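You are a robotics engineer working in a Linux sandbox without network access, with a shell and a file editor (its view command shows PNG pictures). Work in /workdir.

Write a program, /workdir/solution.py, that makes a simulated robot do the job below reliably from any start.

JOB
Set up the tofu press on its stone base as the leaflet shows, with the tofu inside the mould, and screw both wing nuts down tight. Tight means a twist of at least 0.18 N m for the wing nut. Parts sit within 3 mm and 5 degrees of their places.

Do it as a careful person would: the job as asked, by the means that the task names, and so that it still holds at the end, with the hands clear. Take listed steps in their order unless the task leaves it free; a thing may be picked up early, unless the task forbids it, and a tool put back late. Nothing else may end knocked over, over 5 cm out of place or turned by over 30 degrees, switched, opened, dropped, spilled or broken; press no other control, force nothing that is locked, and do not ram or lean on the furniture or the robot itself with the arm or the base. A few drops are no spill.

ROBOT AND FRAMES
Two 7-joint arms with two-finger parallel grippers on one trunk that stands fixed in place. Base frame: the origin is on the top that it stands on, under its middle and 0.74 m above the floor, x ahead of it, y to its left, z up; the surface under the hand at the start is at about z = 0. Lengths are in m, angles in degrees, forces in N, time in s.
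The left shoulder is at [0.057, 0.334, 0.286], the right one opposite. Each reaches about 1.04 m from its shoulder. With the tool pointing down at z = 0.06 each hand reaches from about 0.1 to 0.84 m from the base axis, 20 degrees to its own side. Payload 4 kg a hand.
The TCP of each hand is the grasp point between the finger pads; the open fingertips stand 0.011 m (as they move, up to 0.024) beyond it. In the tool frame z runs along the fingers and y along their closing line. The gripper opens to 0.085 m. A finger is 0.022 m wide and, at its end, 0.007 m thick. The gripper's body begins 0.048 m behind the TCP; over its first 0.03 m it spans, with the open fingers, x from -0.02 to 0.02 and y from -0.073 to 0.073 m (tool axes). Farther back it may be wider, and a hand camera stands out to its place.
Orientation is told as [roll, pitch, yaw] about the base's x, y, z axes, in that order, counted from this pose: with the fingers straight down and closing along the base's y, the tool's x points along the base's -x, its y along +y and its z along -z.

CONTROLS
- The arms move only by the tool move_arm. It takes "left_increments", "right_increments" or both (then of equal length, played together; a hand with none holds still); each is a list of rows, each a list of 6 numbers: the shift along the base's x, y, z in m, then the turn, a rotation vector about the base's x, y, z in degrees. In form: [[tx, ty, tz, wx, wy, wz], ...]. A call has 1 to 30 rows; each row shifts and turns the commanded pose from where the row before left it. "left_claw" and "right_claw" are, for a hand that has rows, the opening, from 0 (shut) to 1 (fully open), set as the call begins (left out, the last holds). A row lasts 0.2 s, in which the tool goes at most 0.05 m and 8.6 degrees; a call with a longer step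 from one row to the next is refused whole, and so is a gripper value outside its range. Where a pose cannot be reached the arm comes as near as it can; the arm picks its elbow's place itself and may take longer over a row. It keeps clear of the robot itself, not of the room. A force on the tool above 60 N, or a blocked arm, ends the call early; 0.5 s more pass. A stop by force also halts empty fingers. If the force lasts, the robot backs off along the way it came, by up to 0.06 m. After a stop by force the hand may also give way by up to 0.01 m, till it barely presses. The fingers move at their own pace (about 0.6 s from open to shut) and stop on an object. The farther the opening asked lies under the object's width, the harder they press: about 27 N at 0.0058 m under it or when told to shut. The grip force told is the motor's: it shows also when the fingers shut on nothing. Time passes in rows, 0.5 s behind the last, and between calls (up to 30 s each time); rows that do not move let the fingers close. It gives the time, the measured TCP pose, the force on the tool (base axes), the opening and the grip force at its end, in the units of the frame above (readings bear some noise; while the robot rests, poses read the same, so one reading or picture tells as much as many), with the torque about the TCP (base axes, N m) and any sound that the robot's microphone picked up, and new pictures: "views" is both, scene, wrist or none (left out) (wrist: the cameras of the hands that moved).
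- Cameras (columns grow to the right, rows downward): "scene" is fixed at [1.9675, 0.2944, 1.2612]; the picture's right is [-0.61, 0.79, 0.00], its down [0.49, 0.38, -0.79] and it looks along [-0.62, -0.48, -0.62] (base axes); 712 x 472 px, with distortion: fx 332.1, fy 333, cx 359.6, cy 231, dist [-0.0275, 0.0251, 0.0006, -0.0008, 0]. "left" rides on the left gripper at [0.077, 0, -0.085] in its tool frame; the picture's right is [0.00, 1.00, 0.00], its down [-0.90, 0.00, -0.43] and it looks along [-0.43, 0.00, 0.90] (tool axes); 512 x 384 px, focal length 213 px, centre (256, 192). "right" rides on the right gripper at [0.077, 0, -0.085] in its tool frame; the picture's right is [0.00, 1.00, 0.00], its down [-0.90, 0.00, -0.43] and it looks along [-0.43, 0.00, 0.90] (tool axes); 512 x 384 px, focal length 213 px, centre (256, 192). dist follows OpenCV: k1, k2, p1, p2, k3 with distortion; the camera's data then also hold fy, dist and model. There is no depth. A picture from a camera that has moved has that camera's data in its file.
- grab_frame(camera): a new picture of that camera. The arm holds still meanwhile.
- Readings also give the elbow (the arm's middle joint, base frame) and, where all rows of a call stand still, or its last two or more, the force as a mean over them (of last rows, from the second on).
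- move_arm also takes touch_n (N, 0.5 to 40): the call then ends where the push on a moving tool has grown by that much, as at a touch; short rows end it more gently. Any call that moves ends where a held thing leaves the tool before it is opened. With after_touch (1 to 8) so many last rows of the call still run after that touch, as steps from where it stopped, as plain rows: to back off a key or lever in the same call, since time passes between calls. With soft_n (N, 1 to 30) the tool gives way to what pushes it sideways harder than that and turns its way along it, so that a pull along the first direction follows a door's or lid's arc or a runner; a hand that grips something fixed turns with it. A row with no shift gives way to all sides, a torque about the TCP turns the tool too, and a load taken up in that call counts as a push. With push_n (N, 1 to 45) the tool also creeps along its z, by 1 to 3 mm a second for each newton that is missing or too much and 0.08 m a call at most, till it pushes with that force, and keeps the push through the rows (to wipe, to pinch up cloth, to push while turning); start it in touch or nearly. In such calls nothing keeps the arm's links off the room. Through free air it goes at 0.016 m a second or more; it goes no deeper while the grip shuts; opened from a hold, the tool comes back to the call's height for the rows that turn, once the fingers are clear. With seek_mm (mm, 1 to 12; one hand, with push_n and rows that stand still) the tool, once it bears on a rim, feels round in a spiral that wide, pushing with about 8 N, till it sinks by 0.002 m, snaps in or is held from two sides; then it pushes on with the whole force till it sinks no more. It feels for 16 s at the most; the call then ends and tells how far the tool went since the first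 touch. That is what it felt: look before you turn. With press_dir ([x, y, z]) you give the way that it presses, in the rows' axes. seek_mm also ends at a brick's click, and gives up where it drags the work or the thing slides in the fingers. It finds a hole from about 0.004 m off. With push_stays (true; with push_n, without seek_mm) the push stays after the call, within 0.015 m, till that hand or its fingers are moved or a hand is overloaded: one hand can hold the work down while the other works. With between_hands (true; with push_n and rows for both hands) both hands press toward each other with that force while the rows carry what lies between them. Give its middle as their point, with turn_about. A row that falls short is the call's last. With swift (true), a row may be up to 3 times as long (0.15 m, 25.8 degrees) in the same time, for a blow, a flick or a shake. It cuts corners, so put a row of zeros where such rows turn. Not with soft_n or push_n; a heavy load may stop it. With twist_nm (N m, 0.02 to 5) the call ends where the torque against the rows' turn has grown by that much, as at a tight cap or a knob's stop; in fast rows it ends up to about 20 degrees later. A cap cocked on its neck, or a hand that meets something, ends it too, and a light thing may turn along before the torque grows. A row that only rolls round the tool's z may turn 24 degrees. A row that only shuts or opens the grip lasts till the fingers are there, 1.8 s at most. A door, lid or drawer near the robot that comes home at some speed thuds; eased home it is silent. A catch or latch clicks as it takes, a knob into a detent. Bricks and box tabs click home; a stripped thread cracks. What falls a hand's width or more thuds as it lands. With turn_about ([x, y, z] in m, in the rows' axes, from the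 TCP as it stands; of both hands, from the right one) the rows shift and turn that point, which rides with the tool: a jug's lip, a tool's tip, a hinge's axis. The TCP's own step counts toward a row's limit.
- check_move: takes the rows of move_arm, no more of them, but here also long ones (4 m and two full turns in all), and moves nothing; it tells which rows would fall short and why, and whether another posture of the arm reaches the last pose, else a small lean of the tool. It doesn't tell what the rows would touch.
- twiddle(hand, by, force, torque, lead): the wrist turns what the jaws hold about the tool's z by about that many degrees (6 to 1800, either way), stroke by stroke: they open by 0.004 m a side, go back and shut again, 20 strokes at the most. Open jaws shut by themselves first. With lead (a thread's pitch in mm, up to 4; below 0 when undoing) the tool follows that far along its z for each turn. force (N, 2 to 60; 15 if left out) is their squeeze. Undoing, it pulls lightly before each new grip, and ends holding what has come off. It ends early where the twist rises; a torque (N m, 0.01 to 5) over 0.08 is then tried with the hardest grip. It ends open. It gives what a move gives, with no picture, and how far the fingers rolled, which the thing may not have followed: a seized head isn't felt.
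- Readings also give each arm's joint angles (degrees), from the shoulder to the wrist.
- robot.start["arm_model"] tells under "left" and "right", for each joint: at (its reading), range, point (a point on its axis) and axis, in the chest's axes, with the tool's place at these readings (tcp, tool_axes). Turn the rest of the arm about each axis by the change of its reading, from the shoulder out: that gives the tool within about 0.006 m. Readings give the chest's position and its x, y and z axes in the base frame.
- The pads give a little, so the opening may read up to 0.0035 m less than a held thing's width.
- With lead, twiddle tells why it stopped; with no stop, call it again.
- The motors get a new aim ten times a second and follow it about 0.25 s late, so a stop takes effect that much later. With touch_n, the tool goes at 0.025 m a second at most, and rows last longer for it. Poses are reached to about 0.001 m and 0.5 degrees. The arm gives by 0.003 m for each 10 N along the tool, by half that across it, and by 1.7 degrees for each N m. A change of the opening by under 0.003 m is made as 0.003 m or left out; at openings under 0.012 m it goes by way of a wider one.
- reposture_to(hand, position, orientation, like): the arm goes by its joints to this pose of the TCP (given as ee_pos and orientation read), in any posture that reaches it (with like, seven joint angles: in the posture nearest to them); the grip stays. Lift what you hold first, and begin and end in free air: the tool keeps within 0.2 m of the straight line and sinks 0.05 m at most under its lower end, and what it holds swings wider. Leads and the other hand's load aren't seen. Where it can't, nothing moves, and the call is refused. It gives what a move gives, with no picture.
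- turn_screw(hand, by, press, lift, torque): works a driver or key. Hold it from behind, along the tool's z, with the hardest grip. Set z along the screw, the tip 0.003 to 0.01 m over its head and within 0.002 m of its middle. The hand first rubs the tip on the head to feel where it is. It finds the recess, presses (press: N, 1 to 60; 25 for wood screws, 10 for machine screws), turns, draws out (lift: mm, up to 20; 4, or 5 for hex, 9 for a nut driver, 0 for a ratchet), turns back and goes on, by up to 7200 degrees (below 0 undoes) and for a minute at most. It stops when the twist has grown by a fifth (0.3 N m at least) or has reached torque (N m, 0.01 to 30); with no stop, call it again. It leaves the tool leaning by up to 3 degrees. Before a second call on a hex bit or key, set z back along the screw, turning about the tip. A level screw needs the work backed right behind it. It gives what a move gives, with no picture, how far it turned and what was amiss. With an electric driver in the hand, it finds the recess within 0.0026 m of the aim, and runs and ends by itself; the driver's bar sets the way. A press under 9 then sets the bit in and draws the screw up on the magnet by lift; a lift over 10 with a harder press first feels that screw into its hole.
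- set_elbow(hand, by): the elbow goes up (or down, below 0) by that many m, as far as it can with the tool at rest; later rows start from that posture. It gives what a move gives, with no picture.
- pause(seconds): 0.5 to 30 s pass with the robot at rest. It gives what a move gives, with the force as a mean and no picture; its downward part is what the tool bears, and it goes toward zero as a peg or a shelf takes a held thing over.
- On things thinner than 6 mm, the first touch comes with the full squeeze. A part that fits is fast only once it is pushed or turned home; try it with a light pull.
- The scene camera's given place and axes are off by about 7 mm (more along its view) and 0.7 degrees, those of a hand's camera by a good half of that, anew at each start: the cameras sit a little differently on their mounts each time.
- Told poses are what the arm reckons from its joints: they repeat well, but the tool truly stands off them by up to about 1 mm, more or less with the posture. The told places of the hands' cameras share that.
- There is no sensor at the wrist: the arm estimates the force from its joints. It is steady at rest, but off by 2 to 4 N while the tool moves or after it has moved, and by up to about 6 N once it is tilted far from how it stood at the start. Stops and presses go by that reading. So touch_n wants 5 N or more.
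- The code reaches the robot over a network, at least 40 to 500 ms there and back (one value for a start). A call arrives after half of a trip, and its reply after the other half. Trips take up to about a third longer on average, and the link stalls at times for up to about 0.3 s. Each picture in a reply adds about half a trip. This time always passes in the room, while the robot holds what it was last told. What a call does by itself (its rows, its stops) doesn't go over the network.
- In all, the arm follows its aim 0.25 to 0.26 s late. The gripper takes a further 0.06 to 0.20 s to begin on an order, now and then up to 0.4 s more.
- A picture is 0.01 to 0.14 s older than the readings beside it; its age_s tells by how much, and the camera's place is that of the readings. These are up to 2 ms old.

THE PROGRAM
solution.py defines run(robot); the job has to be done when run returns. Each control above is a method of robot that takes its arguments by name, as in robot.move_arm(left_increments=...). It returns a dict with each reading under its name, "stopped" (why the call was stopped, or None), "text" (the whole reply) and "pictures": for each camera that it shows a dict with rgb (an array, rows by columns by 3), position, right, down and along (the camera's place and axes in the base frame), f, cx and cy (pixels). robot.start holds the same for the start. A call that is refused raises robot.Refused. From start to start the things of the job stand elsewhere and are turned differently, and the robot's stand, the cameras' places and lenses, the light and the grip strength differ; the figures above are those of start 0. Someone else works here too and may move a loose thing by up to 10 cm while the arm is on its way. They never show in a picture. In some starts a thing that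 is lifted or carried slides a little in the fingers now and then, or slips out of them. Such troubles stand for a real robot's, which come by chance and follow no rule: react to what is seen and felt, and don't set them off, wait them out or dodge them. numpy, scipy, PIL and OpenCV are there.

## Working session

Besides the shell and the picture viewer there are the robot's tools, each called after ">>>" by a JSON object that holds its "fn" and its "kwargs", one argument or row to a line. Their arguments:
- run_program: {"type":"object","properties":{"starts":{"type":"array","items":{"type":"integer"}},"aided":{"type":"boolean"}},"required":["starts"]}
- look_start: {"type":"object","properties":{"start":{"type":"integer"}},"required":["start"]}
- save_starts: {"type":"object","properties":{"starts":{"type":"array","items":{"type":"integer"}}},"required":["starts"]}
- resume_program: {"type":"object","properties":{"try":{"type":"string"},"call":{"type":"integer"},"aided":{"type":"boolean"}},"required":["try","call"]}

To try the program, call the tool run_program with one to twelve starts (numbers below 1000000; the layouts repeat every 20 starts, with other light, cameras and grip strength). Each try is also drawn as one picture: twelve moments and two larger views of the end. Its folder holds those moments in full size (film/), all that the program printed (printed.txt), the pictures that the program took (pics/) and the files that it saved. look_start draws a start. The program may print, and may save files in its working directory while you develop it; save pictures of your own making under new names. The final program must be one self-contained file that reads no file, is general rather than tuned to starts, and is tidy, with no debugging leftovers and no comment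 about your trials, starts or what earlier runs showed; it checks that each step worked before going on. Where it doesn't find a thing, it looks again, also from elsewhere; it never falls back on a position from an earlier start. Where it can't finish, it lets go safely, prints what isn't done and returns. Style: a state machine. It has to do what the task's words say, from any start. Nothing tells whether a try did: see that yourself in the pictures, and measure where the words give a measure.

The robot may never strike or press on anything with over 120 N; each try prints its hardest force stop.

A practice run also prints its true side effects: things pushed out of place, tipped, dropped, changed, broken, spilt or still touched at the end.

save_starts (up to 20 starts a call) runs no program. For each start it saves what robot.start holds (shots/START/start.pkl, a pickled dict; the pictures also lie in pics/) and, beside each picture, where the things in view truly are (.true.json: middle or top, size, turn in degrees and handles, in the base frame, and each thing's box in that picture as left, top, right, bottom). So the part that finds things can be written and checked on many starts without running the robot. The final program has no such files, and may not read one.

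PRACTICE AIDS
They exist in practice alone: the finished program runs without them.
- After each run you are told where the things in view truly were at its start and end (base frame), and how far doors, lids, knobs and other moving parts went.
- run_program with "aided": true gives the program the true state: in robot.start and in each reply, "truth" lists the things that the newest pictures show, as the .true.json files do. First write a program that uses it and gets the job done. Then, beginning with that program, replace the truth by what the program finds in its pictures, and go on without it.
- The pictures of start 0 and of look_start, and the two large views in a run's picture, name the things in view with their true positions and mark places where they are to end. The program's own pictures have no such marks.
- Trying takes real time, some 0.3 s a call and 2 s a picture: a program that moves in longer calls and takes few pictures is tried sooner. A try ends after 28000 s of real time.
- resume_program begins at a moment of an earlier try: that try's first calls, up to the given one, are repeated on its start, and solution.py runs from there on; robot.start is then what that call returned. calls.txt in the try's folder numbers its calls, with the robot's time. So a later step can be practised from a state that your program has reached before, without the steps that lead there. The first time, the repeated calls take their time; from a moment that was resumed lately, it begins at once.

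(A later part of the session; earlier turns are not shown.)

```bash
cd /workdir && ls -la . src dev runs shots/0 shots/0/pics && cat src/a_geom.py
```

```text
.:
total 44
drwxr-xr-x  9 agent agent 4096 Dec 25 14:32 .
drwxr-xr-x 22 root  root  4096 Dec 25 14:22 ..
drwxr-xr-x  2 agent agent 4096 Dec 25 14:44 dev
drwxr-xr-x  2 agent agent 4096 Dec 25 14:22 pics
drwxr-xr-x  8 agent agent 4096 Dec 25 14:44 runs
drwxr-xr-x 22 agent agent 4096 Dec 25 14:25 shots
-rw-r--r--  1 agent agent 2783 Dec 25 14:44 solution.py
drwxr-xr-x  2 agent agent 4096 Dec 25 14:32 src
drwxr-xr-x  3 agent agent 4096 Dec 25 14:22 start0
drwxr-xr-x  2 agent agent 4096 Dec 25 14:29 v

dev:
total 68
drwxr-xr-x 2 agent agent 4096 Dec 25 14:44 .
drwxr-xr-x 9 agent agent 4096 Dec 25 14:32 ..
-rw-r--r-- 1 agent agent  526 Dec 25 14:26 ex1.py
-rw-r--r-- 1 agent agent 1338 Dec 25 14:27 ex2.py
-rw-r--r-- 1 agent agent 2158 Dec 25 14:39 ex3.py
-rw-r--r-- 1 agent agent 1876 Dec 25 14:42 ex4.py
-rw-r--r-- 1 agent agent  663 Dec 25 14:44 ex5.py
-rw-r--r-- 1 agent agent 2120 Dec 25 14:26 ex_common.py
-rw-r--r-- 1 agent agent  872 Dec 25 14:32 m1.py
-rw-r--r-- 1 agent agent 7658 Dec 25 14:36 m2.pkl
-rw-r--r-- 1 agent agent 6323 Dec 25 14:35 m2.py
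-rw-r--r-- 1 agent agent  959 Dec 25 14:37 m3.py
-rw-r--r-- 1 agent agent  851 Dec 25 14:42 m4.py
-rw-r--r-- 1 agent agent  747 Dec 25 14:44 m5.py
-rw-r--r-- 1 agent agent 2844 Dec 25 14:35 meas.py

runs:
total 32
drwxr-xr-x 8 agent agent 4096 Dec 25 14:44 .
drwxr-xr-x 9 agent agent 4096 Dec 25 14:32 ..
drwxr-xr-x 3 agent agent 4096 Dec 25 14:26 002_start17
drwxr-xr-x 4 agent agent 4096 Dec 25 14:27 003_start0
drwxr-xr-x 4 agent agent 4096 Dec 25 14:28 004_start0
drwxr-xr-x 4 agent agent 4096 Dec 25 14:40 005_start0
drwxr-xr-x 4 agent agent 4096 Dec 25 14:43 006_start0
drwxr-xr-x 4 agent agent 4096 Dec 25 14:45 007_start0

shots/0:
total 2156
drwxr-xr-x  3 agent agent    4096 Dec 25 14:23 .
drwxr-xr-x 22 agent agent    4096 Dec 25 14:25 ..
drwxr-xr-x  2 agent agent    4096 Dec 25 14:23 pics
-rw-r--r--  1 agent agent 2192572 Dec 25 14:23 start.pkl

shots/0/pics:
total 1108
drwxr-xr-x 2 agent agent   4096 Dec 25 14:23 .
drwxr-xr-x 3 agent agent   4096 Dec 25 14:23 ..
-rw-r--r-- 1 agent agent    191 Jan  1  1970 000_left.json
-rw-r--r-- 1 agent agent 314592 Jan  1  1970 000_left.png
-rw-r--r-- 1 agent agent   2558 Jan  1  1970 000_left.true.json
-rw-r--r-- 1 agent agent    197 Jan  1  1970 000_right.json
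-rw-r--r-- 1 agent agent 330682 Jan  1  1970 000_right.png
-rw-r--r-- 1 agent agent   2634 Jan  1  1970 000_right.true.json
-rw-r--r-- 1 agent agent    275 Jan  1  1970 000_scene.json
-rw-r--r-- 1 agent agent 453225 Jan  1  1970 000_scene.png
-rw-r--r-- 1 agent agent   2612 Jan  1  1970 000_scene.true.json

src:
total 16
drwxr-xr-x 2 agent agent 4096 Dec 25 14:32 .
drwxr-xr-x 9 agent agent 4096 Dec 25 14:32 ..
-rw-r--r-- 1 agent agent 6472 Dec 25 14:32 a_geom.py
import cv2
import numpy as np
from scipy.spatial import ConvexHull, cKDTree
from scipy.spatial.transform import Rotation

MM = 0.001
X, Y, Z = np.eye(3)


# ---------------------------------------------------------------- rigid poses

def pose(position=(0, 0, 0), rotation=None):
    T = np.eye(4)
    T[:3, 3] = position
    if rotation is not None:
        T[:3, :3] = rotation
    return T


def turn(axis, degrees):
    return Rotation.from_rotvec(np.asarray(axis, float) * degrees, degrees=True).as_matrix()


def flat_pose(x, y, z, yaw=0.0):
    return pose((x, y, z), turn(Z, yaw))


def inverse(T):
    return pose(-T[:3, :3].T @ T[:3, 3], T[:3, :3].T)


def apply(T, points):
    return np.asarray(points, float) @ T[:3, :3].T + T[:3, 3]


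def shifted(T, shift):
    return pose(T[:3, 3] + shift, T[:3, :3])


def twisted(T, twist):
    """T moved by a shift and a rotation vector (radians) about its own origin, both in the outer axes."""
    return pose(T[:3, 3] + twist[:3], Rotation.from_rotvec(twist[3:]).as_matrix() @ T[:3, :3])


def twist_between(A, B):
    return np.r_[B[:3, 3] - A[:3, 3], Rotation.from_matrix(B[:3, :3] @ A[:3, :3].T).as_rotvec()]


def gap(A, B):
    """Distance in metres and angle in degrees between two poses."""
    twist = twist_between(A, B)
    return np.linalg.norm(twist[:3]), np.degrees(np.linalg.norm(twist[3:]))


def heading(vector):
    return np.degrees(np.arctan2(vector[1], vector[0]))


def wrap(degrees, period=360.0):
    return (degrees + period / 2) % period - period / 2


def unit(vector):
    return vector / np.linalg.norm(vector, axis=-1, keepdims=True)


# ---------------------------------------------------------------- solid models (sizes in mm)

class Solid:
    """A convex piece: its corners, bounding planes and edges with their two face normals."""

    def __init__(self, corners):
        self.corners = np.array(corners, float) * MM
        hull = ConvexHull(self.corners)
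        _, first = np.unique(hull.equations.round(6), axis=0, return_index=True)
        self.planes = hull.equations[first]
        self.centre = self.corners.mean(0)
        self.radius = np.linalg.norm(self.corners - self.centre, axis=1).max()
        self.edges = []
        for face, neighbours in enumerate(hull.neighbors):
            for other in neighbours[neighbours > face]:
                a, b = hull.equations[face, :3], hull.equations[other, :3]
                if a @ b < 0.99999:
                    ends = np.intersect1d(hull.simplices[face], hull.simplices[other])
                    self.edges.append((*self.corners[ends], a, b))

    def depth(self, points):
        """How far points lie inside (below 0 outside)."""
        return -(points @ self.planes[:, :3].T + self.planes[:, 3]).max(1)

    def blocks(self, eye, points, margin):
        """Whether the solid, grown by margin, cuts the lines of sight from eye to points."""
        outside = self.planes[:, :3] @ eye + self.planes[:, 3] - margin
        rate = (points - eye) @ self.planes[:, :3].T
        rate[np.abs(rate) < 1e-12] = 1e-12
        crossing = -outside / rate
        enter = np.where(rate < 0, crossing, 0).max(1)
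        leave = np.where(rate > 0, crossing, 1).min(1)
        return np.maximum(enter, 0) < np.minimum(leave, 1)


def box(xs, ys, zs):
    return Solid([(x, y, z) for x in xs for y in ys for z in zs])


def span(size, middle=0.0):
    return middle - size / 2, middle + size / 2


def circle(diameter, x=0.0, y=0.0, sides=24):
    angles = np.arange(sides) * 2 * np.pi / sides
    return np.c_[x + diameter / 2 * np.cos(angles), y + diameter / 2 * np.sin(angles)]


def cylinder(diameter, zs, x=0.0, y=0.0):
    return Solid([(*point, z) for point in circle(diameter, x, y) for z in zs])


def plate(outline, ys):
    return Solid([(x, y, z) for x, z in outline for y in ys])


class Shape:
    """A union of solids, with points sampled along its real edges. Holes are (diameter, x, z, facing) rims."""

    def __init__(self, solids, holes=(), spacing=3.0):
        self.solids = solids
        self.corners = np.vstack([solid.corners for solid in solids])
        self.centre = (self.corners.min(0) + self.corners.max(0)) / 2
        self.radius = np.linalg.norm(self.corners - self.centre, axis=1).max()
        edges = [edge for solid in solids for edge in solid.edges]
        samples = self._sample(edges, spacing)
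        samples = samples[self._is_crease(samples)]
        rims = []
        for diameter, x, z, facing in holes:
            ring = np.c_[circle(diameter, x, sides=16), np.full(16, z)] * MM
            rims += [(a, b, Z * facing, np.zeros(3)) for a, b in zip(ring, np.roll(ring, 1, 0))]
        if rims:
            samples = np.vstack([samples, self._sample(rims, spacing)])
        self.points, self.tangents, self.face_a, self.face_b = np.hsplit(samples, 4)
        self.rounded = (self.face_a * self.face_b).sum(1) > 0.95

    @staticmethod
    def _sample(edges, spacing):
        rows = []
        for start, end, face_a, face_b in edges:
            count = max(1, round(np.linalg.norm(end - start) / (spacing * MM)))
            for share in (np.arange(count) + 0.5) / count:
                rows.append(np.r_[start + share * (end - start), unit(end - start), face_a, face_b])
        return np.array(rows)

    def _is_crease(self, samples):
        """False where the union is flat across the edge of one of its pieces, or buries it."""
        points, tangents, face_a, _ = np.hsplit(samples, 4)
        across = np.cross(tangents, face_a)
        filled = sum(self.depth(points + 0.05 * MM * (np.cos(angle) * face_a + np.sin(angle) * across)) > 0
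                     for angle in np.radians(np.arange(2.5, 360, 5)))
        return (filled != 36) & (filled < 70)

    def depth(self, points):
        return np.max([solid.depth(points) for solid in self.solids], axis=0)

    def blocks(self, eye, points, margin):
        hidden = np.zeros(len(points), bool)
        rays = points - eye
        lengths = (rays * rays).sum(1)
        for solid in self.solids:
            to_centre = solid.centre - eye
            share = np.clip(rays @ to_centre / lengths, 0, 1)
            miss = to_centre @ to_centre - 2 * share * (rays @ to_centre) + share ** 2 * lengths
            near = np.flatnonzero((miss < (solid.radius + 2 * abs(margin)) ** 2) & ~hidden)
            if len(near):
                hidden[near] = solid.blocks(eye, points[near], margin)
        return hidden
```

```bash
cd /workdir && cat dev/meas.py dev/m2.py dev/ex_common.py
```

```text
import sys,pickle
sys.path.insert(0,'/workdir/src')
from a_geom import *
class V:
    def __init__(s,pic,hand):
        s.rgb=pic['rgb']; s.hand=hand; s.f=pic['f']; s.c=np.array([pic['cx'],pic['cy']])-0.5
        R=np.c_[pic['right'],pic['down'],pic['along']]; R=Rotation.from_matrix(R).as_matrix()
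        s.T0=pose(pic['position'],R); s.T=s.T0.copy()
        s.img=cv2.GaussianBlur(s.rgb.astype(np.float32)/110,(0,0),0.6)
    def proj(s,P):
        q=apply(inverse(s.T),P); return q[:,:2]/q[:,2:]*s.f+s.c,q
def visible(v,sh,T,others=()):
    eye=apply(inverse(T),v.T[:3,3]); d=unit(eye-sh.points)
    fa=(d*sh.face_a).sum(1)>0; fb=(d*sh.face_b).sum(1)>0
    ok=np.where(sh.rounded,fa!=fb,fa|fb); idx=np.flatnonzero(ok)
    idx=idx[~sh.blocks(eye,sh.points[idx],-0.1*MM)]
    P=apply(T,sh.points[idx])
    for s2,T2 in others:
        I=inverse(T2); k=~s2.blocks(apply(I,v.T[:3,3]),apply(I,P),0.5*MM); idx=idx[k];P=P[k]
    return idx
def draw(v,items,scale=4,roi=None,col=(0,255,0)):
    im=cv2.resize(np.ascontiguousarray(v.rgb[:,:,::-1]),None,fx=scale,fy=scale,interpolation=cv2.INTER_CUBIC)
    allp=[]
    for k,(sh,T) in enumerate(items):
        idx=visible(v,sh,T,[o for j,o in enumerate(items) if j!=k])
        p,_=v.proj(apply(T,sh.points[idx])); p=(p+0.5)*scale-0.5; allp.append(p)
        for a in p: cv2.circle(im,tuple(np.round(a*8).astype(int)),8,col,-1,cv2.LINE_AA,3)
    p=np.vstack(allp); lo=np.maximum(p.min(0)-30,0).astype(int); hi=(p.max(0)+30).astype(int)
    return im[lo[1]:hi[1],lo[0]:hi[0]]
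def tile(ims,W=2000):
    rows=[];cur=[];w=0
    for im in ims:
        if w+im.shape[1]>W and cur: rows.append(cur);cur=[];w=0
        cur.append(im);w+=im.shape[1]
    rows.append(cur)
    WW=max(sum(i.shape[1] for i in r) for r in rows)
    out=[]
    for r in rows:
        H=max(i.shape[0] for i in r); o=np.zeros((H,WW,3),np.uint8);x=0
        for i in r: o[:i.shape[0],x:x+i.shape[1]]=i;x+=i.shape[1]
        out.append(o)
    return np.vstack(out)
def match(v,P,Tn,R):
    p,q=v.proj(P); p2,_=v.proj(P+Tn*1e-4); t=unit(p2-p); n=np.c_[-t[:,1],t[:,0]]
    s=np.arange(-R-1,R+1.01,0.5); a=np.array([-1.5,-0.5,.5,1.5])
    g=(p[:,None,None]+s[None,:,None,None]*n[:,None,None]+a[None,None,:,None]*t[:,None,None]).astype(np.float32).reshape(len(p),-1,2)
    pr=cv2.remap(v.img,g[...,0],g[...,1],cv2.INTER_CUBIC).reshape(len(p),len(s),4,3).mean(2)
    G=np.linalg.norm(pr[:,2:]-pr[:,:-2],axis=2); s=s[1:-1]
    pk=(G[:,1:-1]>=G[:,2:])&(G[:,1:-1]>G[:,:-2]); sc=pk*np.sqrt(G[:,1:-1])*np.exp(-0.5*(s[1:-1]/(0.7*R))**2)
    k=sc.argmax(1)+1; r=np.arange(len(p)); a_,b,c=G[r,k-1],G[r,k],G[r,k+1]
    off=s[k]+0.25*(a_-c)/(a_-2*b+c-1e-9)
    ok=(sc.max(1)>0)&(b>0.05)&(p[:,0]>3)&(p[:,0]<508)&(p[:,1]>3)&(p[:,1]<380)&(q[:,2]>0.02)
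    gc=np.c_[n*v.f/q[:,2:],-(n*q[:,:2]).sum(1)*v.f/q[:,2]**2]
    return ok,off,gc@v.T[:3,:3].T,b,p
from meas import *
import sys
L=pickle.load(open('/workdir/runs/004_start0/log.pkl','rb'))
VS=[V(l[2],l[1]) for l in L]
def base(d):
    H=d['H'];F=d['F']
    s=[box(span(250),span(150),(0,F))]
    for a in (-1,1):
        s.append(box((a*d['ru'],a*125),span(150),(F,H)))
        for b in (-1,1): s.append(box((a*d['n'],a*d['ru']),(b*d['rv'],b*75),(F,H)))
        s+= [cylinder(d['dw'],(H,H+1.5),a*d['pu']),cylinder(d['dp'],(H,d['sh']),a*d['pu']),cylinder(d['ds'],(d['sh'],d['top']),a*d['pu'])]
    return Shape(s)
def drain(d):
    t=d['t']
    s=[box(span(d['L']),span(d['W']),(0,t))]
    for a in (-1,1):
        s.append(box(span(d['rl']),(a*d['ri'],a*d['ro']),(t,d['rh'])))
        s.append(box((a*d['ei'],a*d['eo']),span(d['el']),(t,d['eh'])))
    for k in range(-3,4): s.append(box(span(d['sw'],k*d['sp']),span(d['sl']),(t,d['sh'])))
    return Shape(s)
def tofu(d): return Shape([box(span(d['L']),span(d['W']),(0,d['H']))])
def press(d): return Shape([box(span(d['L']),span(d['W']),(0,d['t'])),cylinder(d['d'],(d['t'],d['H']))])
def block(d): return Shape([cylinder(d['D'],(0,d['H']))],[(d['d'],0,d['H'],1)])
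def bar(d): return Shape([box(span(d['L']),span(d['W']),(0,d['H']))],[(d['d'],a*d['u'],d['H'],1) for a in (-1,1)])
def longb(d):
    t=span(d['t']);H=d['H']
    s=[box(span(d['L']),t,(0,d['z'])),box(span(2*d['i']),t,(d['z'],H))]+[box((a*d['o'],a*d['L']/2),t,(d['z'],H)) for a in (-1,1)]
    return Shape(s)
def shortb(d):
    t=span(d['t']);H=d['H']
    s=[box(span(d['L']),t,(d['z'],H)),box(span(2*d['i']),t,(0,d['z']))]+[box((a*d['o'],a*d['L']/2),t,(0,d['z'])) for a in (-1,1)]
    return Shape(s)
M={'base':(base,dict(H=30,F=26,ru=85,rv=57,n=8,dw=20,dp=14,ds=8,pu=104,sh=122,top=153)),
 'drain':(drain,dict(t=10,L=168,W=112,rl=80,ri=40,ro=54,rh=28,ei=75,eo=82,el=80,eh=22,sw=11,sp=14.5,sl=55,sh=14)),
 'tofu':(tofu,dict(L=94,W=52,H=36)),'press':(press,dict(L=97,W=55,t=10,d=14,H=37)),'block':(block,dict(D=42,H=36,d=16)),
 'bar':(bar,dict(L=236,W=28,H=14,d=9,u=104)),'long':(longb,dict(L=148,t=10,H=60,z=30,i=49,o=61)),'short':(shortb,dict(L=106,t=10,H=60,z=30,i=28,o=39))}
O=[['base',flat_pose(.471,.059,0,-20)],['drain',flat_pose(.558,-.219,.005,88)],['tofu',flat_pose(.444,-.264,.005,88)],['press',flat_pose(.363,-.261,.005,88)],['block',flat_pose(.446,-.144,.005,88)],
 ['bar',flat_pose(.474,.45,.013,0)],['long',flat_pose(.489,.33,.005,90)],['long',flat_pose(.439,.33,.005,90)],['short',flat_pose(.589,.33,.005,90)],['short',flat_pose(.539,.33,.005,90)]]
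FIX=dict(base=['top'],drain=['L','W','rh'],tofu='LWH',press='LWH',block='DH',bar='LWH',long='LtH',short='LtH')
idx={};n=0
def add(k,m):
    global n; idx[k]=n; n+=m
for h in ('left','right'): add(h,6)
for i in range(len(VS)): add(('v',i),6)
for i in range(len(O)): add(('o',i),6)
for m in M:
    for k in M[m][1]: add((m,k),1)
HE={'left':np.array([-.0007,.0035,-.006,.004,0,0]),'right':np.array([.0029,-.003,.002,.003,-.005,-.002])}; VE=[np.zeros(6) for v in VS]
def fingers(p,h):
    y0=228 if h=='right' else 216
    return (p[:,1]>y0)&(abs(p[:,0]-256)>70-(p[:,1]-300).clip(0)*3)&(abs(p[:,0]-256)<108+(p[:,1]-y0)*1.6)
for it,R in enumerate([7,7,6,6,5,5,4,4,3,3,2.5,2.5,2,2,2]):
    SH={m:M[m][0](M[m][1]) for m in M}; DP={}
    if it>=6:
      for m in M:
        for k in M[m][1]:
            if k in FIX[m]: DP[m,k]=SH[m].points*0; continue
            d=dict(M[m][1]); d[k]+=0.002; s2=M[m][0](d)
            dd,j=cKDTree(s2.points).query(SH[m].points); DP[m,k]=(s2.points[j]-SH[m].points)/0.002*(dd<1e-5)[:,None]
    H=np.zeros((n,n));g=np.zeros(n);allr=[]
    for vi,v in enumerate(VS):
        e=HE[v.hand]+VE[vi]; v.T=v.T0@twisted(np.eye(4),e)
        vis=[]
        for oi,(m,T) in enumerate(O):
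            c,q=v.proj(T[None,:3,3])
            if q[0,2]<0.05 or q[0,2]>0.33 or abs(c[0,0]-256)>280 or abs(c[0,1]-192)>220: continue
            I=visible(v,SH[m],T,[(SH[a],b) for j,(a,b) in enumerate(O) if j!=oi])
            if len(I)<5: continue
            P=apply(T,SH[m].points[I]); Tn=SH[m].tangents[I]@T[:3,:3].T
            ok,off,gw,st,p=match(v,P,Tn,R); ok&=~fingers(p,v.hand)
            t=unit(v.proj(P+Tn*1e-4)[0]-p)
            pr=cKDTree(p).query_pairs(4.0,output_type='ndarray'); a,b=pr.T
            dn=abs(np.cross(np.c_[t[a],0*a],np.c_[p[b]-p[a],0*a])[:,2]); bad=(abs((t[a]*t[b]).sum(1))>0.9)&(dn>0.4)&(dn<2.6)
            w=np.ones(len(p)); w[a[bad]]=.05; w[b[bad]]=.05
            w*=ok*np.minimum(st/0.3,1)**2/(1+(off/(0.3*R))**2)**2/0.7**2
            J=np.zeros((len(P),n))
            J[:,idx['o',oi]:idx['o',oi]+6]=np.c_[gw,np.cross(P-T[:3,3],gw)]
            Jc=-np.c_[gw@v.T[:3,:3],np.cross(P-v.T[:3,3],gw)@v.T[:3,:3]]
            J[:,idx[v.hand]:idx[v.hand]+6]=Jc; J[:,idx['v',vi]:idx['v',vi]+6]=Jc
            if DP:
                for k in M[m][1]: J[:,idx[m,k]]=((DP[m,k][I]@T[:3,:3].T)*gw).sum(1)
            H+=J.T@(J*w[:,None]); g+=J.T@(w*off); allr.append(off[w>0.3])
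    def prior(k,sig,cur):
        for j,s in enumerate(sig): H[idx[k]+j,idx[k]+j]+=1/s**2; g[idx[k]+j]-=cur[j]/s**2
    for h in HE: prior(h,[.004]*3+[.01]*3,HE[h])
    for i in range(len(VS)): prior(('v',i),[.0003]*3+[.0004]*3,VE[i])
    for i in range(len(O)): prior(('o',i),[.01,.01,1e-7,1e-7,1e-7,.02],np.zeros(6))
    for m in M:
        for k in M[m][1]: prior((m,k),[1e-5 if k in FIX[m] else 1.5],[0])
    x=np.linalg.solve(H,g)
    for h in HE: HE[h]+=x[idx[h]:idx[h]+6]
    for i in range(len(VS)): VE[i]+=x[idx['v',i]:idx['v',i]+6]
    for i in range(len(O)): O[i][1]=twisted(O[i][1],x[idx['o',i]:idx['o',i]+6])
    for m in M:
        for k in M[m][1]: M[m][1][k]+=x[idx[m,k]]
    r=np.concatenate(allr); print(it,len(r),np.median(abs(r)))
np.set_printoptions(precision=2,suppress=True,linewidth=150)
for h in HE: print(h,HE[h][:3]*1000,np.degrees(HE[h][3:]))
print('view err',np.std([e[:3] for e in VE],0)*1000,np.degrees(np.std([e[3:] for e in VE],0)))
for m,T in O: print(m,T[:3,3]*1000,round(heading(T[:3,0]),2))
for m in M: print(m,{k:round(float(x),2) for k,x in M[m][1].items()})
pickle.dump(([v.T for v in VS],O,{m:M[m][1] for m in M}),open('m2.pkl','wb'))
it=lambda ks:[(SH[O[k][0]],O[k][1]) for k in ks]
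cv2.imwrite('/workdir/v/a.png',tile([draw(VS[i],it([6,7,8,9]),3) for i in (21,24,20)]+[draw(VS[i],it([2,3]),3) for i in (6,)]+[draw(VS[i],it([1]),3) for i in (1,)]+[draw(VS[i],it([5]),3) for i in (22,)]))
import numpy as np, pickle, time
from scipy.spatial.transform import Rotation as Rot
R0 = np.diag([-1., 1., -1.])
def ori2R(o): return Rot.from_euler('xyz', o, degrees=True).as_matrix() @ R0
def R2ori(R): return Rot.from_matrix(R @ R0.T).as_euler('xyz', degrees=True)
def rz(a): return Rot.from_euler('z', a, degrees=True).as_matrix()
def ry(a): return Rot.from_euler('y', a, degrees=True).as_matrix()
def rx(a): return Rot.from_euler('x', a, degrees=True).as_matrix()
def down(yaw): return rz(yaw) @ R0
class Ex:
    def __init__(s, robot):
        s.r = robot; s.last = robot.start; s.log = []
    def pose(s, h): return np.array(s.last[h+'_ee_pos']), ori2R(s.last[h+'_orientation'])
    def go(s, h, p, R=None, claw=None, step=0.04, astep=8., **kw):
        p0, Ra = s.pose(h)
        if R is None: R = Ra
        d = np.array(p)-p0; w = Rot.from_matrix(R@Ra.T).as_rotvec(degrees=True)
        n = max(1, int(np.ceil(max(np.linalg.norm(d)/step, np.linalg.norm(w)/astep))))
        rows = [list(d/n)+list(w/n)]*n
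        while rows:
            a = {h+'_increments': rows[:30]}; rows = rows[30:]
            if claw is not None: a[h+'_claw'] = claw
            s.last = s.r.move_arm(**a, **kw)
            if s.last['stopped']: print('STOP', s.last['stopped']); break
        p1, R1 = s.pose(h)
        print('go', h, np.round(p,4), 'err', np.round((p1-p)*1000,1), 'aerr', round(float(np.degrees(Rot.from_matrix(R@R1.T).magnitude())),2), 'F', s.last[h+'_ft_force'], 'w', s.last[h+'_grip_width'], 'J', s.last[h+'_joint angles'])
        return s.last
    def claw(s, h, w):
        s.last = s.r.move_arm(**{h+'_increments': [[0]*6], h+'_claw': float(np.clip(w/0.085,0,1))})
        print('claw', h, w, s.last[h+'_grip_width'], s.last[h+'_grasp_force'])
    def snap(s, h, tag=''):
        o = s.r.grab_frame(camera=h)
        s.log.append((tag, h, o['pictures'][h], o.get('truth'), {k:v for k,v in s.last.items() if k not in ('pictures','text','arm_model')}))
        pickle.dump(s.log, open('log.pkl','wb'))
        return o
    def campose(s, h, cam, R):
        return np.array(cam) - R @ np.array([0.077,0,-0.085])
```

View /workdir/start0/pics/000_scene.png

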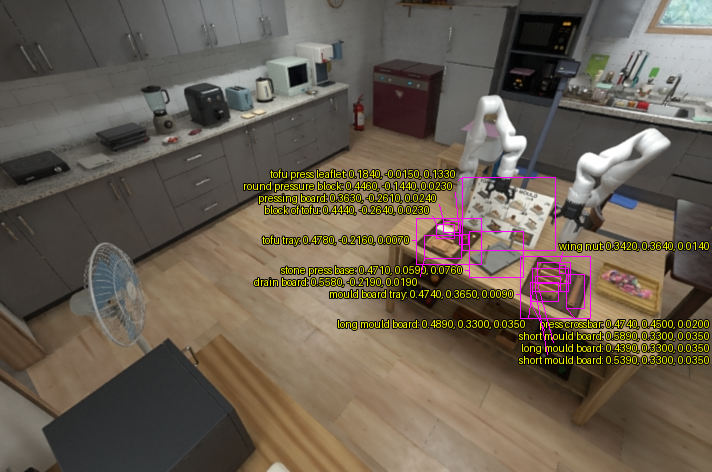

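```bash
cd /workdir && cat dev/ex2.py dev/ex3.py dev/ex4.py dev/ex5.py; cat shots/0/pics/000_right.true.json; cat shots/0/pics/000_right.json; python -c "
import cv2,numpy as np
ims=[]
for k in (0,1,2,3,4,5):
    ims.append(np.hstack([cv2.imread(f'shots/{k}/pics/000_{h}.png') for h in ('left','right')]))
cv2.imwrite('v/a.png',np.vstack([np.hstack(ims[i:i+2]) for i in (0,2,4)]))
"
```

```text
def look(e,h,target,yaw,tilt,dist,tag):
    """camera axis through target; tilt is the camera axis' angle from the vertical"""
    R=rz(yaw)@ry(25.4-tilt)@R0
    along=R@np.array([-0.43,0,0.903])
    e.go(h,e.campose(h,np.array(target)-along*dist,R),R); e.snap(h,tag)
def run(robot):
    e = Ex(robot)
    h='right'
    D=[0.558,-0.219,0.02]
    for yaw,tilt in ((0,0),(0,30),(-90,0),(-90,35),(-180,30)):
        look(e,h,D,yaw,tilt,0.17,'drain')
    for yaw,tilt in ((-180,0),(-90,30),(0,0)):
        look(e,h,[0.40,-0.26,0.02],yaw,tilt,0.17,'tofu')
    for yaw,tilt in ((0,0),(0,25),(-60,25),(-150,25)):
        look(e,h,[0.40,-0.125,0.012],yaw,tilt,0.155,'nut')
    e.go(h,[0.45,-0.1,0.3],down(-90))
    B=[0.471,0.059,0.02]
    for yaw,tilt in ((-110,0),(-110,30),(-20,0),(-20,25)):
        look(e,h,B,yaw,tilt,0.29,'base')
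    e.go(h,[0.45,-0.2,0.3],down(0))
    h='left'
    M=[0.51,0.33,0.04]
    for yaw,tilt in ((0,0),(0,35),(90,0),(90,30),(180,35)):
        look(e,h,M,yaw,tilt,0.18,'boards')
    look(e,h,[0.589,0.33,0.035],180,50,0.19,'short')
    look(e,h,[0.474,0.45,0.02],90,0,0.19,'bar')
    look(e,h,[0.474,0.45,0.02],90,30,0.19,'bar')
    look(e,h,[0.439,0.33,0.035],0,45,0.19,'long')
    look(e,h,[0.342,0.364,0.012],0,0,0.14,'nut')
    look(e,h,[0.342,0.364,0.012],90,25,0.14,'nut')
    e.go(h,[0.45,0.3,0.3],down(0))
def tip(w): return (11+np.sqrt(57.5**2-(w*500-5.5)**2)-44)/1000
def run(robot):
    e = Ex(robot); h='right'
    def mv(rows,**k):
        e.last=robot.move_arm(right_increments=rows,**k); L=e.last
        print(np.round(np.sum(rows,0),4),k,'->',L['right_ee_pos'],L['right_orientation'],'F',L['right_ft_force'],'M',L['right_moment'],'w',L['right_grip_width'],L['right_grasp_force'],L['stopped'],L['time'])
    e.go(h,[0.45,-0.5,0.12],down(0))
    mv([[0]*6]);mv([[0]*6]*3)
    for i in range(4): mv([[0.0003,0,0,0,0,0]])
    for i in range(4): mv([[-0.0003,0,0,0,0,0.2]])
    for i in range(3): mv([[0,0.0005,0,0,0,-0.2]])
    e.snap(h,'f85')
    for w in (0.06,0.044,0.028,0.014,0.0):
        e.claw(h,w); e.snap(h,'f')
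    e.claw(h,0.056)
    # flip
    c=np.array([0.3783,-0.1143,0.014]); w=np.array([np.cos(np.radians(25)),np.sin(np.radians(25)),0]); a=np.array([w[1],-w[0],0])
    al=np.radians(25); z=-np.cos(al)*np.array([0,0,1.])-np.sin(al)*a; x=np.cos(al)*a-np.sin(al)*np.array([0,0,1.]); R=np.c_[x,np.cross(z,x),z]
    print('yaw',R2ori(R))
    contact=c+a*0.005
    tipc=contact+z*0.006-x*0.006
    p=tipc-z*tip(0.044)
    print('lowest',tipc+x*0.011)
    Ry=down(R2ori(R)[2]-360 if R2ori(R)[2]>40 else R2ori(R)[2])
    e.go(h,[0.45,-0.3,0.2],down(-120))
    e.go(h,p+[0,0,0.1],down(-245))
    e.go(h,p+[0,0,0.05],R); e.snap(h,'pre')
    e.go(h,p,R,step=0.01); e.go(h,p,R); e.snap(h,'at')
    e.claw(h,0.0); e.snap(h,'grip')
    N=np.eye(4); N[:3,:3]=np.c_[w,np.cross(a,w),a]; N[:3,3]=c-a*0.0115
    T=np.eye(4); T[:3,:3]=R; T[:3,3]=p
    G=np.linalg.inv(N)@T
    e.go(h,p+[0,0,0.15],R); print(e.snap(h,'lift')['truth'])
    e.go(h,[0.45,-0.35,0.2],down(-120))
    e.go(h,[0.5,-0.47,0.2],down(0))
    for yaw in range(0,360,90):
        N2=np.eye(4); N2[:3,:3]=rz(yaw); N2[:3,3]=[0.56,-0.47,0.0]; T2=N2@G
        if T2[0,2]>0.8: break
    print(T2)
    e.go(h,T2[:3,3]+[0,0,0.1],T2[:3,:3])
    e.go(h,T2[:3,3]+[0,0,0.008],T2[:3,:3]); e.snap(h,'above')
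    mv([[0,0,-0.001,0,0,0]]*12,touch_n=5)
    print(T2[:3,3])
    e.claw(h,0.06)
    e.go(h,T2[:3,3]+[0,0,0.1],T2[:3,:3])
    e.go(h,[0.56,-0.47,0.09],down(0)); print(e.snap(h,'stand')['truth'])
def tip(w): return (11+np.sqrt(57.5**2-(w*500-5.5)**2)-44)/1000
def run(robot):
    e = Ex(robot); h='right'
    def mv(rows,**k):
        e.last=robot.move_arm(right_increments=rows,**k); L=e.last
        print(np.round(np.sum(rows,0),4),k,'->',L['right_ee_pos'],L['right_orientation'],'F',L['right_ft_force'],'M',L['right_moment'],'w',L['right_grip_width'],L['right_grasp_force'],L['stopped'],L['time'],{k:v for k,v in L.items() if 'sound' in k or 'mean' in k})
    o=robot.check_move(right_increments=[[0,0,0.1,0,0,-170],[0,0,0,0,0,-170],[0.6,0,0,0,0,0],[-0.6,0,0,0,0,0]]); print({k:v for k,v in o.items() if k!='truth'})
    o=robot.check_move(right_increments=[[0,0,0.1,0,0,-170]]); print({k:v for k,v in o.items() if k!='truth'})
    o=robot.check_move(right_increments=[[0,0,0.1,0,0,100]]); print({k:v for k,v in o.items() if k!='truth'})
    e.go(h,[0.54,-0.48,0.1],down(-120))
    e.go(h,e.campose(h,[0.54,-0.493,0.15],down(-120)),down(-120));e.snap(h,'n')
    e.go(h,[0.54,-0.493,0.06],down(-210),claw=0.7);e.snap(h,'n')
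    z=0.003+tip(0.018)
    e.go(h,[0.54,-0.493,z],down(-210),step=0.01); e.claw(h,0); e.snap(h,'hub'); e.claw(h,0.06)
    e.go(h,[0.54,-0.493,0.06],down(-210)); e.go(h,[0.54,-0.493,0.06],down(-120))
    z=0.008+tip(0.044)
    e.go(h,[0.54,-0.493,z],down(-120),step=0.01); e.claw(h,0); e.snap(h,'tips')
    e.go(h,[0.54,-0.493,0.25],down(-120))
    S=np.array([0.5691,0.0241,0.153+z])
    e.go(h,S+[0,0,0.06],down(-90)); e.go(h,S+[0,0,0.006],down(-90))
    for i in range(3):
        e.go(h,S+[0,0,0.006],down(-90))
    e.snap(h,'over')
    mv([[0,0,-0.001,0,0,0]]*14,touch_n=6); e.snap(h,'touch'); print(e.last['text'])
    for i in range(4):
        mv([[0,0,-0.00016,0,0,-11]]*4); 
    print(e.last['text']); print([t for t in e.snap(h,'turned')['truth'] if t['name']=='wing nut'])
    mv([[0,0,0.001,0,0,0]]*2)
    mv([[0,0,-0.001,0,0,0]]*2)
def run(robot):
    e = Ex(robot); h='right'
    def show(L):
        e.last=L
        print(L['right_ee_pos'],L['right_orientation'],'F',L['right_ft_force'],'M',L['right_moment'],'w',L['right_grip_width'],L['stopped'],L['time'],[x for x in L['text'].split('\n') if not x.startswith(('left','right_','chest','time'))])
        print([(t['centre'],t['yaw'],t['foot_top_z']) for t in e.snap(h,'turned')['truth'] if t['name']=='wing nut' and t['centre'][2]>0.1])
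    show(robot.twiddle(hand='right',by=720,lead=1.25,torque=0.25))
    show(robot.twiddle(hand='right',by=1800,lead=1.25,torque=0.25))
    show(robot.twiddle(hand='right',by=1800,lead=1.25,torque=0.25))
{"time_s": 0.0, "things": [{"name": "stone press base", "centre": [0.471, 0.059, 0.076], "size": [0.25, 0.15, 0.153], "yaw": -20.0, "tilt": 0, "foot_top_z": [0.0, 0.153], "box": [249, 112, 384, 293]}, {"name": "drain board", "centre": [0.558, -0.219, 0.019], "size": [0.168, 0.112, 0.028], "yaw": 88.0, "tilt": 0, "foot_top_z": [0.005, 0.033], "box": [122, 203, 212, 257]}, {"name": "block of tofu", "centre": [0.444, -0.264, 0.023], "size": [0.094, 0.052, 0.036], "yaw": 88.0, "tilt": 0, "foot_top_z": [0.005, 0.041], "box": [96, 164, 163, 199]}, {"name": "pressing board", "centre": [0.363, -0.261, 0.024], "size": [0.097, 0.055, 0.037], "yaw": 88.0, "tilt": 0, "foot_top_z": [0.005, 0.042], "box": [91, 116, 158, 152]}, {"name": "round pressure block", "centre": [0.446, -0.144, 0.023], "size": [0.042, 0.042, 0.036], "yaw": 88.0, "tilt": 0, "foot_top_z": [0.005, 0.041], "box": [183, 168, 212, 197]}, {"name": "press crossbar", "centre": [0.474, 0.45, 0.02], "size": [0.236, 0.028, 0.014], "yaw": -180.0, "tilt": 0, "foot_top_z": [0.013, 0.027], "box": [480, 192, 512, 249]}, {"name": "long mould board", "centre": [0.489, 0.33, 0.035], "size": [0.148, 0.01, 0.06], "yaw": 90.0, "tilt": 0, "foot_top_z": [0.005, 0.065], "box": [407, 198, 512, 218]}, {"name": "short mould board", "centre": [0.589, 0.33, 0.035], "size": [0.106, 0.01, 0.06], "yaw": 90.0, "tilt": 0, "foot_top_z": [0.005, 0.065], "box": [402, 239, 479, 263]}, {"name": "long mould board", "centre": [0.439, 0.33, 0.035], "size": [0.148, 0.01, 0.06], "yaw": 90.0, "tilt": 0, "foot_top_z": [0.005, 0.065], "box": [415, 173, 512, 192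]}, {"name": "short mould board", "centre": [0.539, 0.33, 0.035], "size": [0.106, 0.01, 0.06], "yaw": 90.0, "tilt": 0, "foot_top_z": [0.005, 0.065], "box": [410, 219, 492, 242]}, {"name": "wing nut", "centre": [0.378, -0.115, 0.014], "size": [0.044, 0.018, 0.023], "yaw": 25.0, "tilt": 90, "foot_top_z": [0.005, 0.023], "box": [200, 132, 220, 157]}, {"name": "wing nut", "centre": [0.342, 0.364, 0.014], "size": [0.044, 0.018, 0.023], "yaw": -170.0, "tilt": 90, "foot_top_z": [-0.002, 0.029], "box": [491, 109, 512, 134]}, {"name": "tofu press leaflet", "centre": [0.184, -0.015, 0.133], "size": [0.42, 0.193, 0.265], "yaw": 93.0, "tilt": 0, "foot_top_z": [0.0, 0.265], "box": [53, 0, 489, 88]}, {"name": "mould board tray", "centre": [0.474, 0.365, 0.009], "size": [0.26, 0.32, 0.017], "yaw": 90.0, "tilt": 0, "foot_top_z": [0.0, 0.017], "box": [379, 103, 512, 259]}, {"name": "tofu tray", "centre": [0.478, -0.216, 0.007], "size": [0.26, 0.32, 0.013], "yaw": 88.0, "tilt": 0, "foot_top_z": [0.0, 0.013], "box": [70, 102, 233, 261]}]}{"position": [0.2979, -0.0394, 0.3808], "right": [-0.0016, 1.0, -0.0007], "down": [0.9029, 0.0018, 0.4299], "along": [0.4299, 0.0001, -0.9029], "f": 213.2, "cx": 256.0, "cy": 192.0, "age_s": 0.105}
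```

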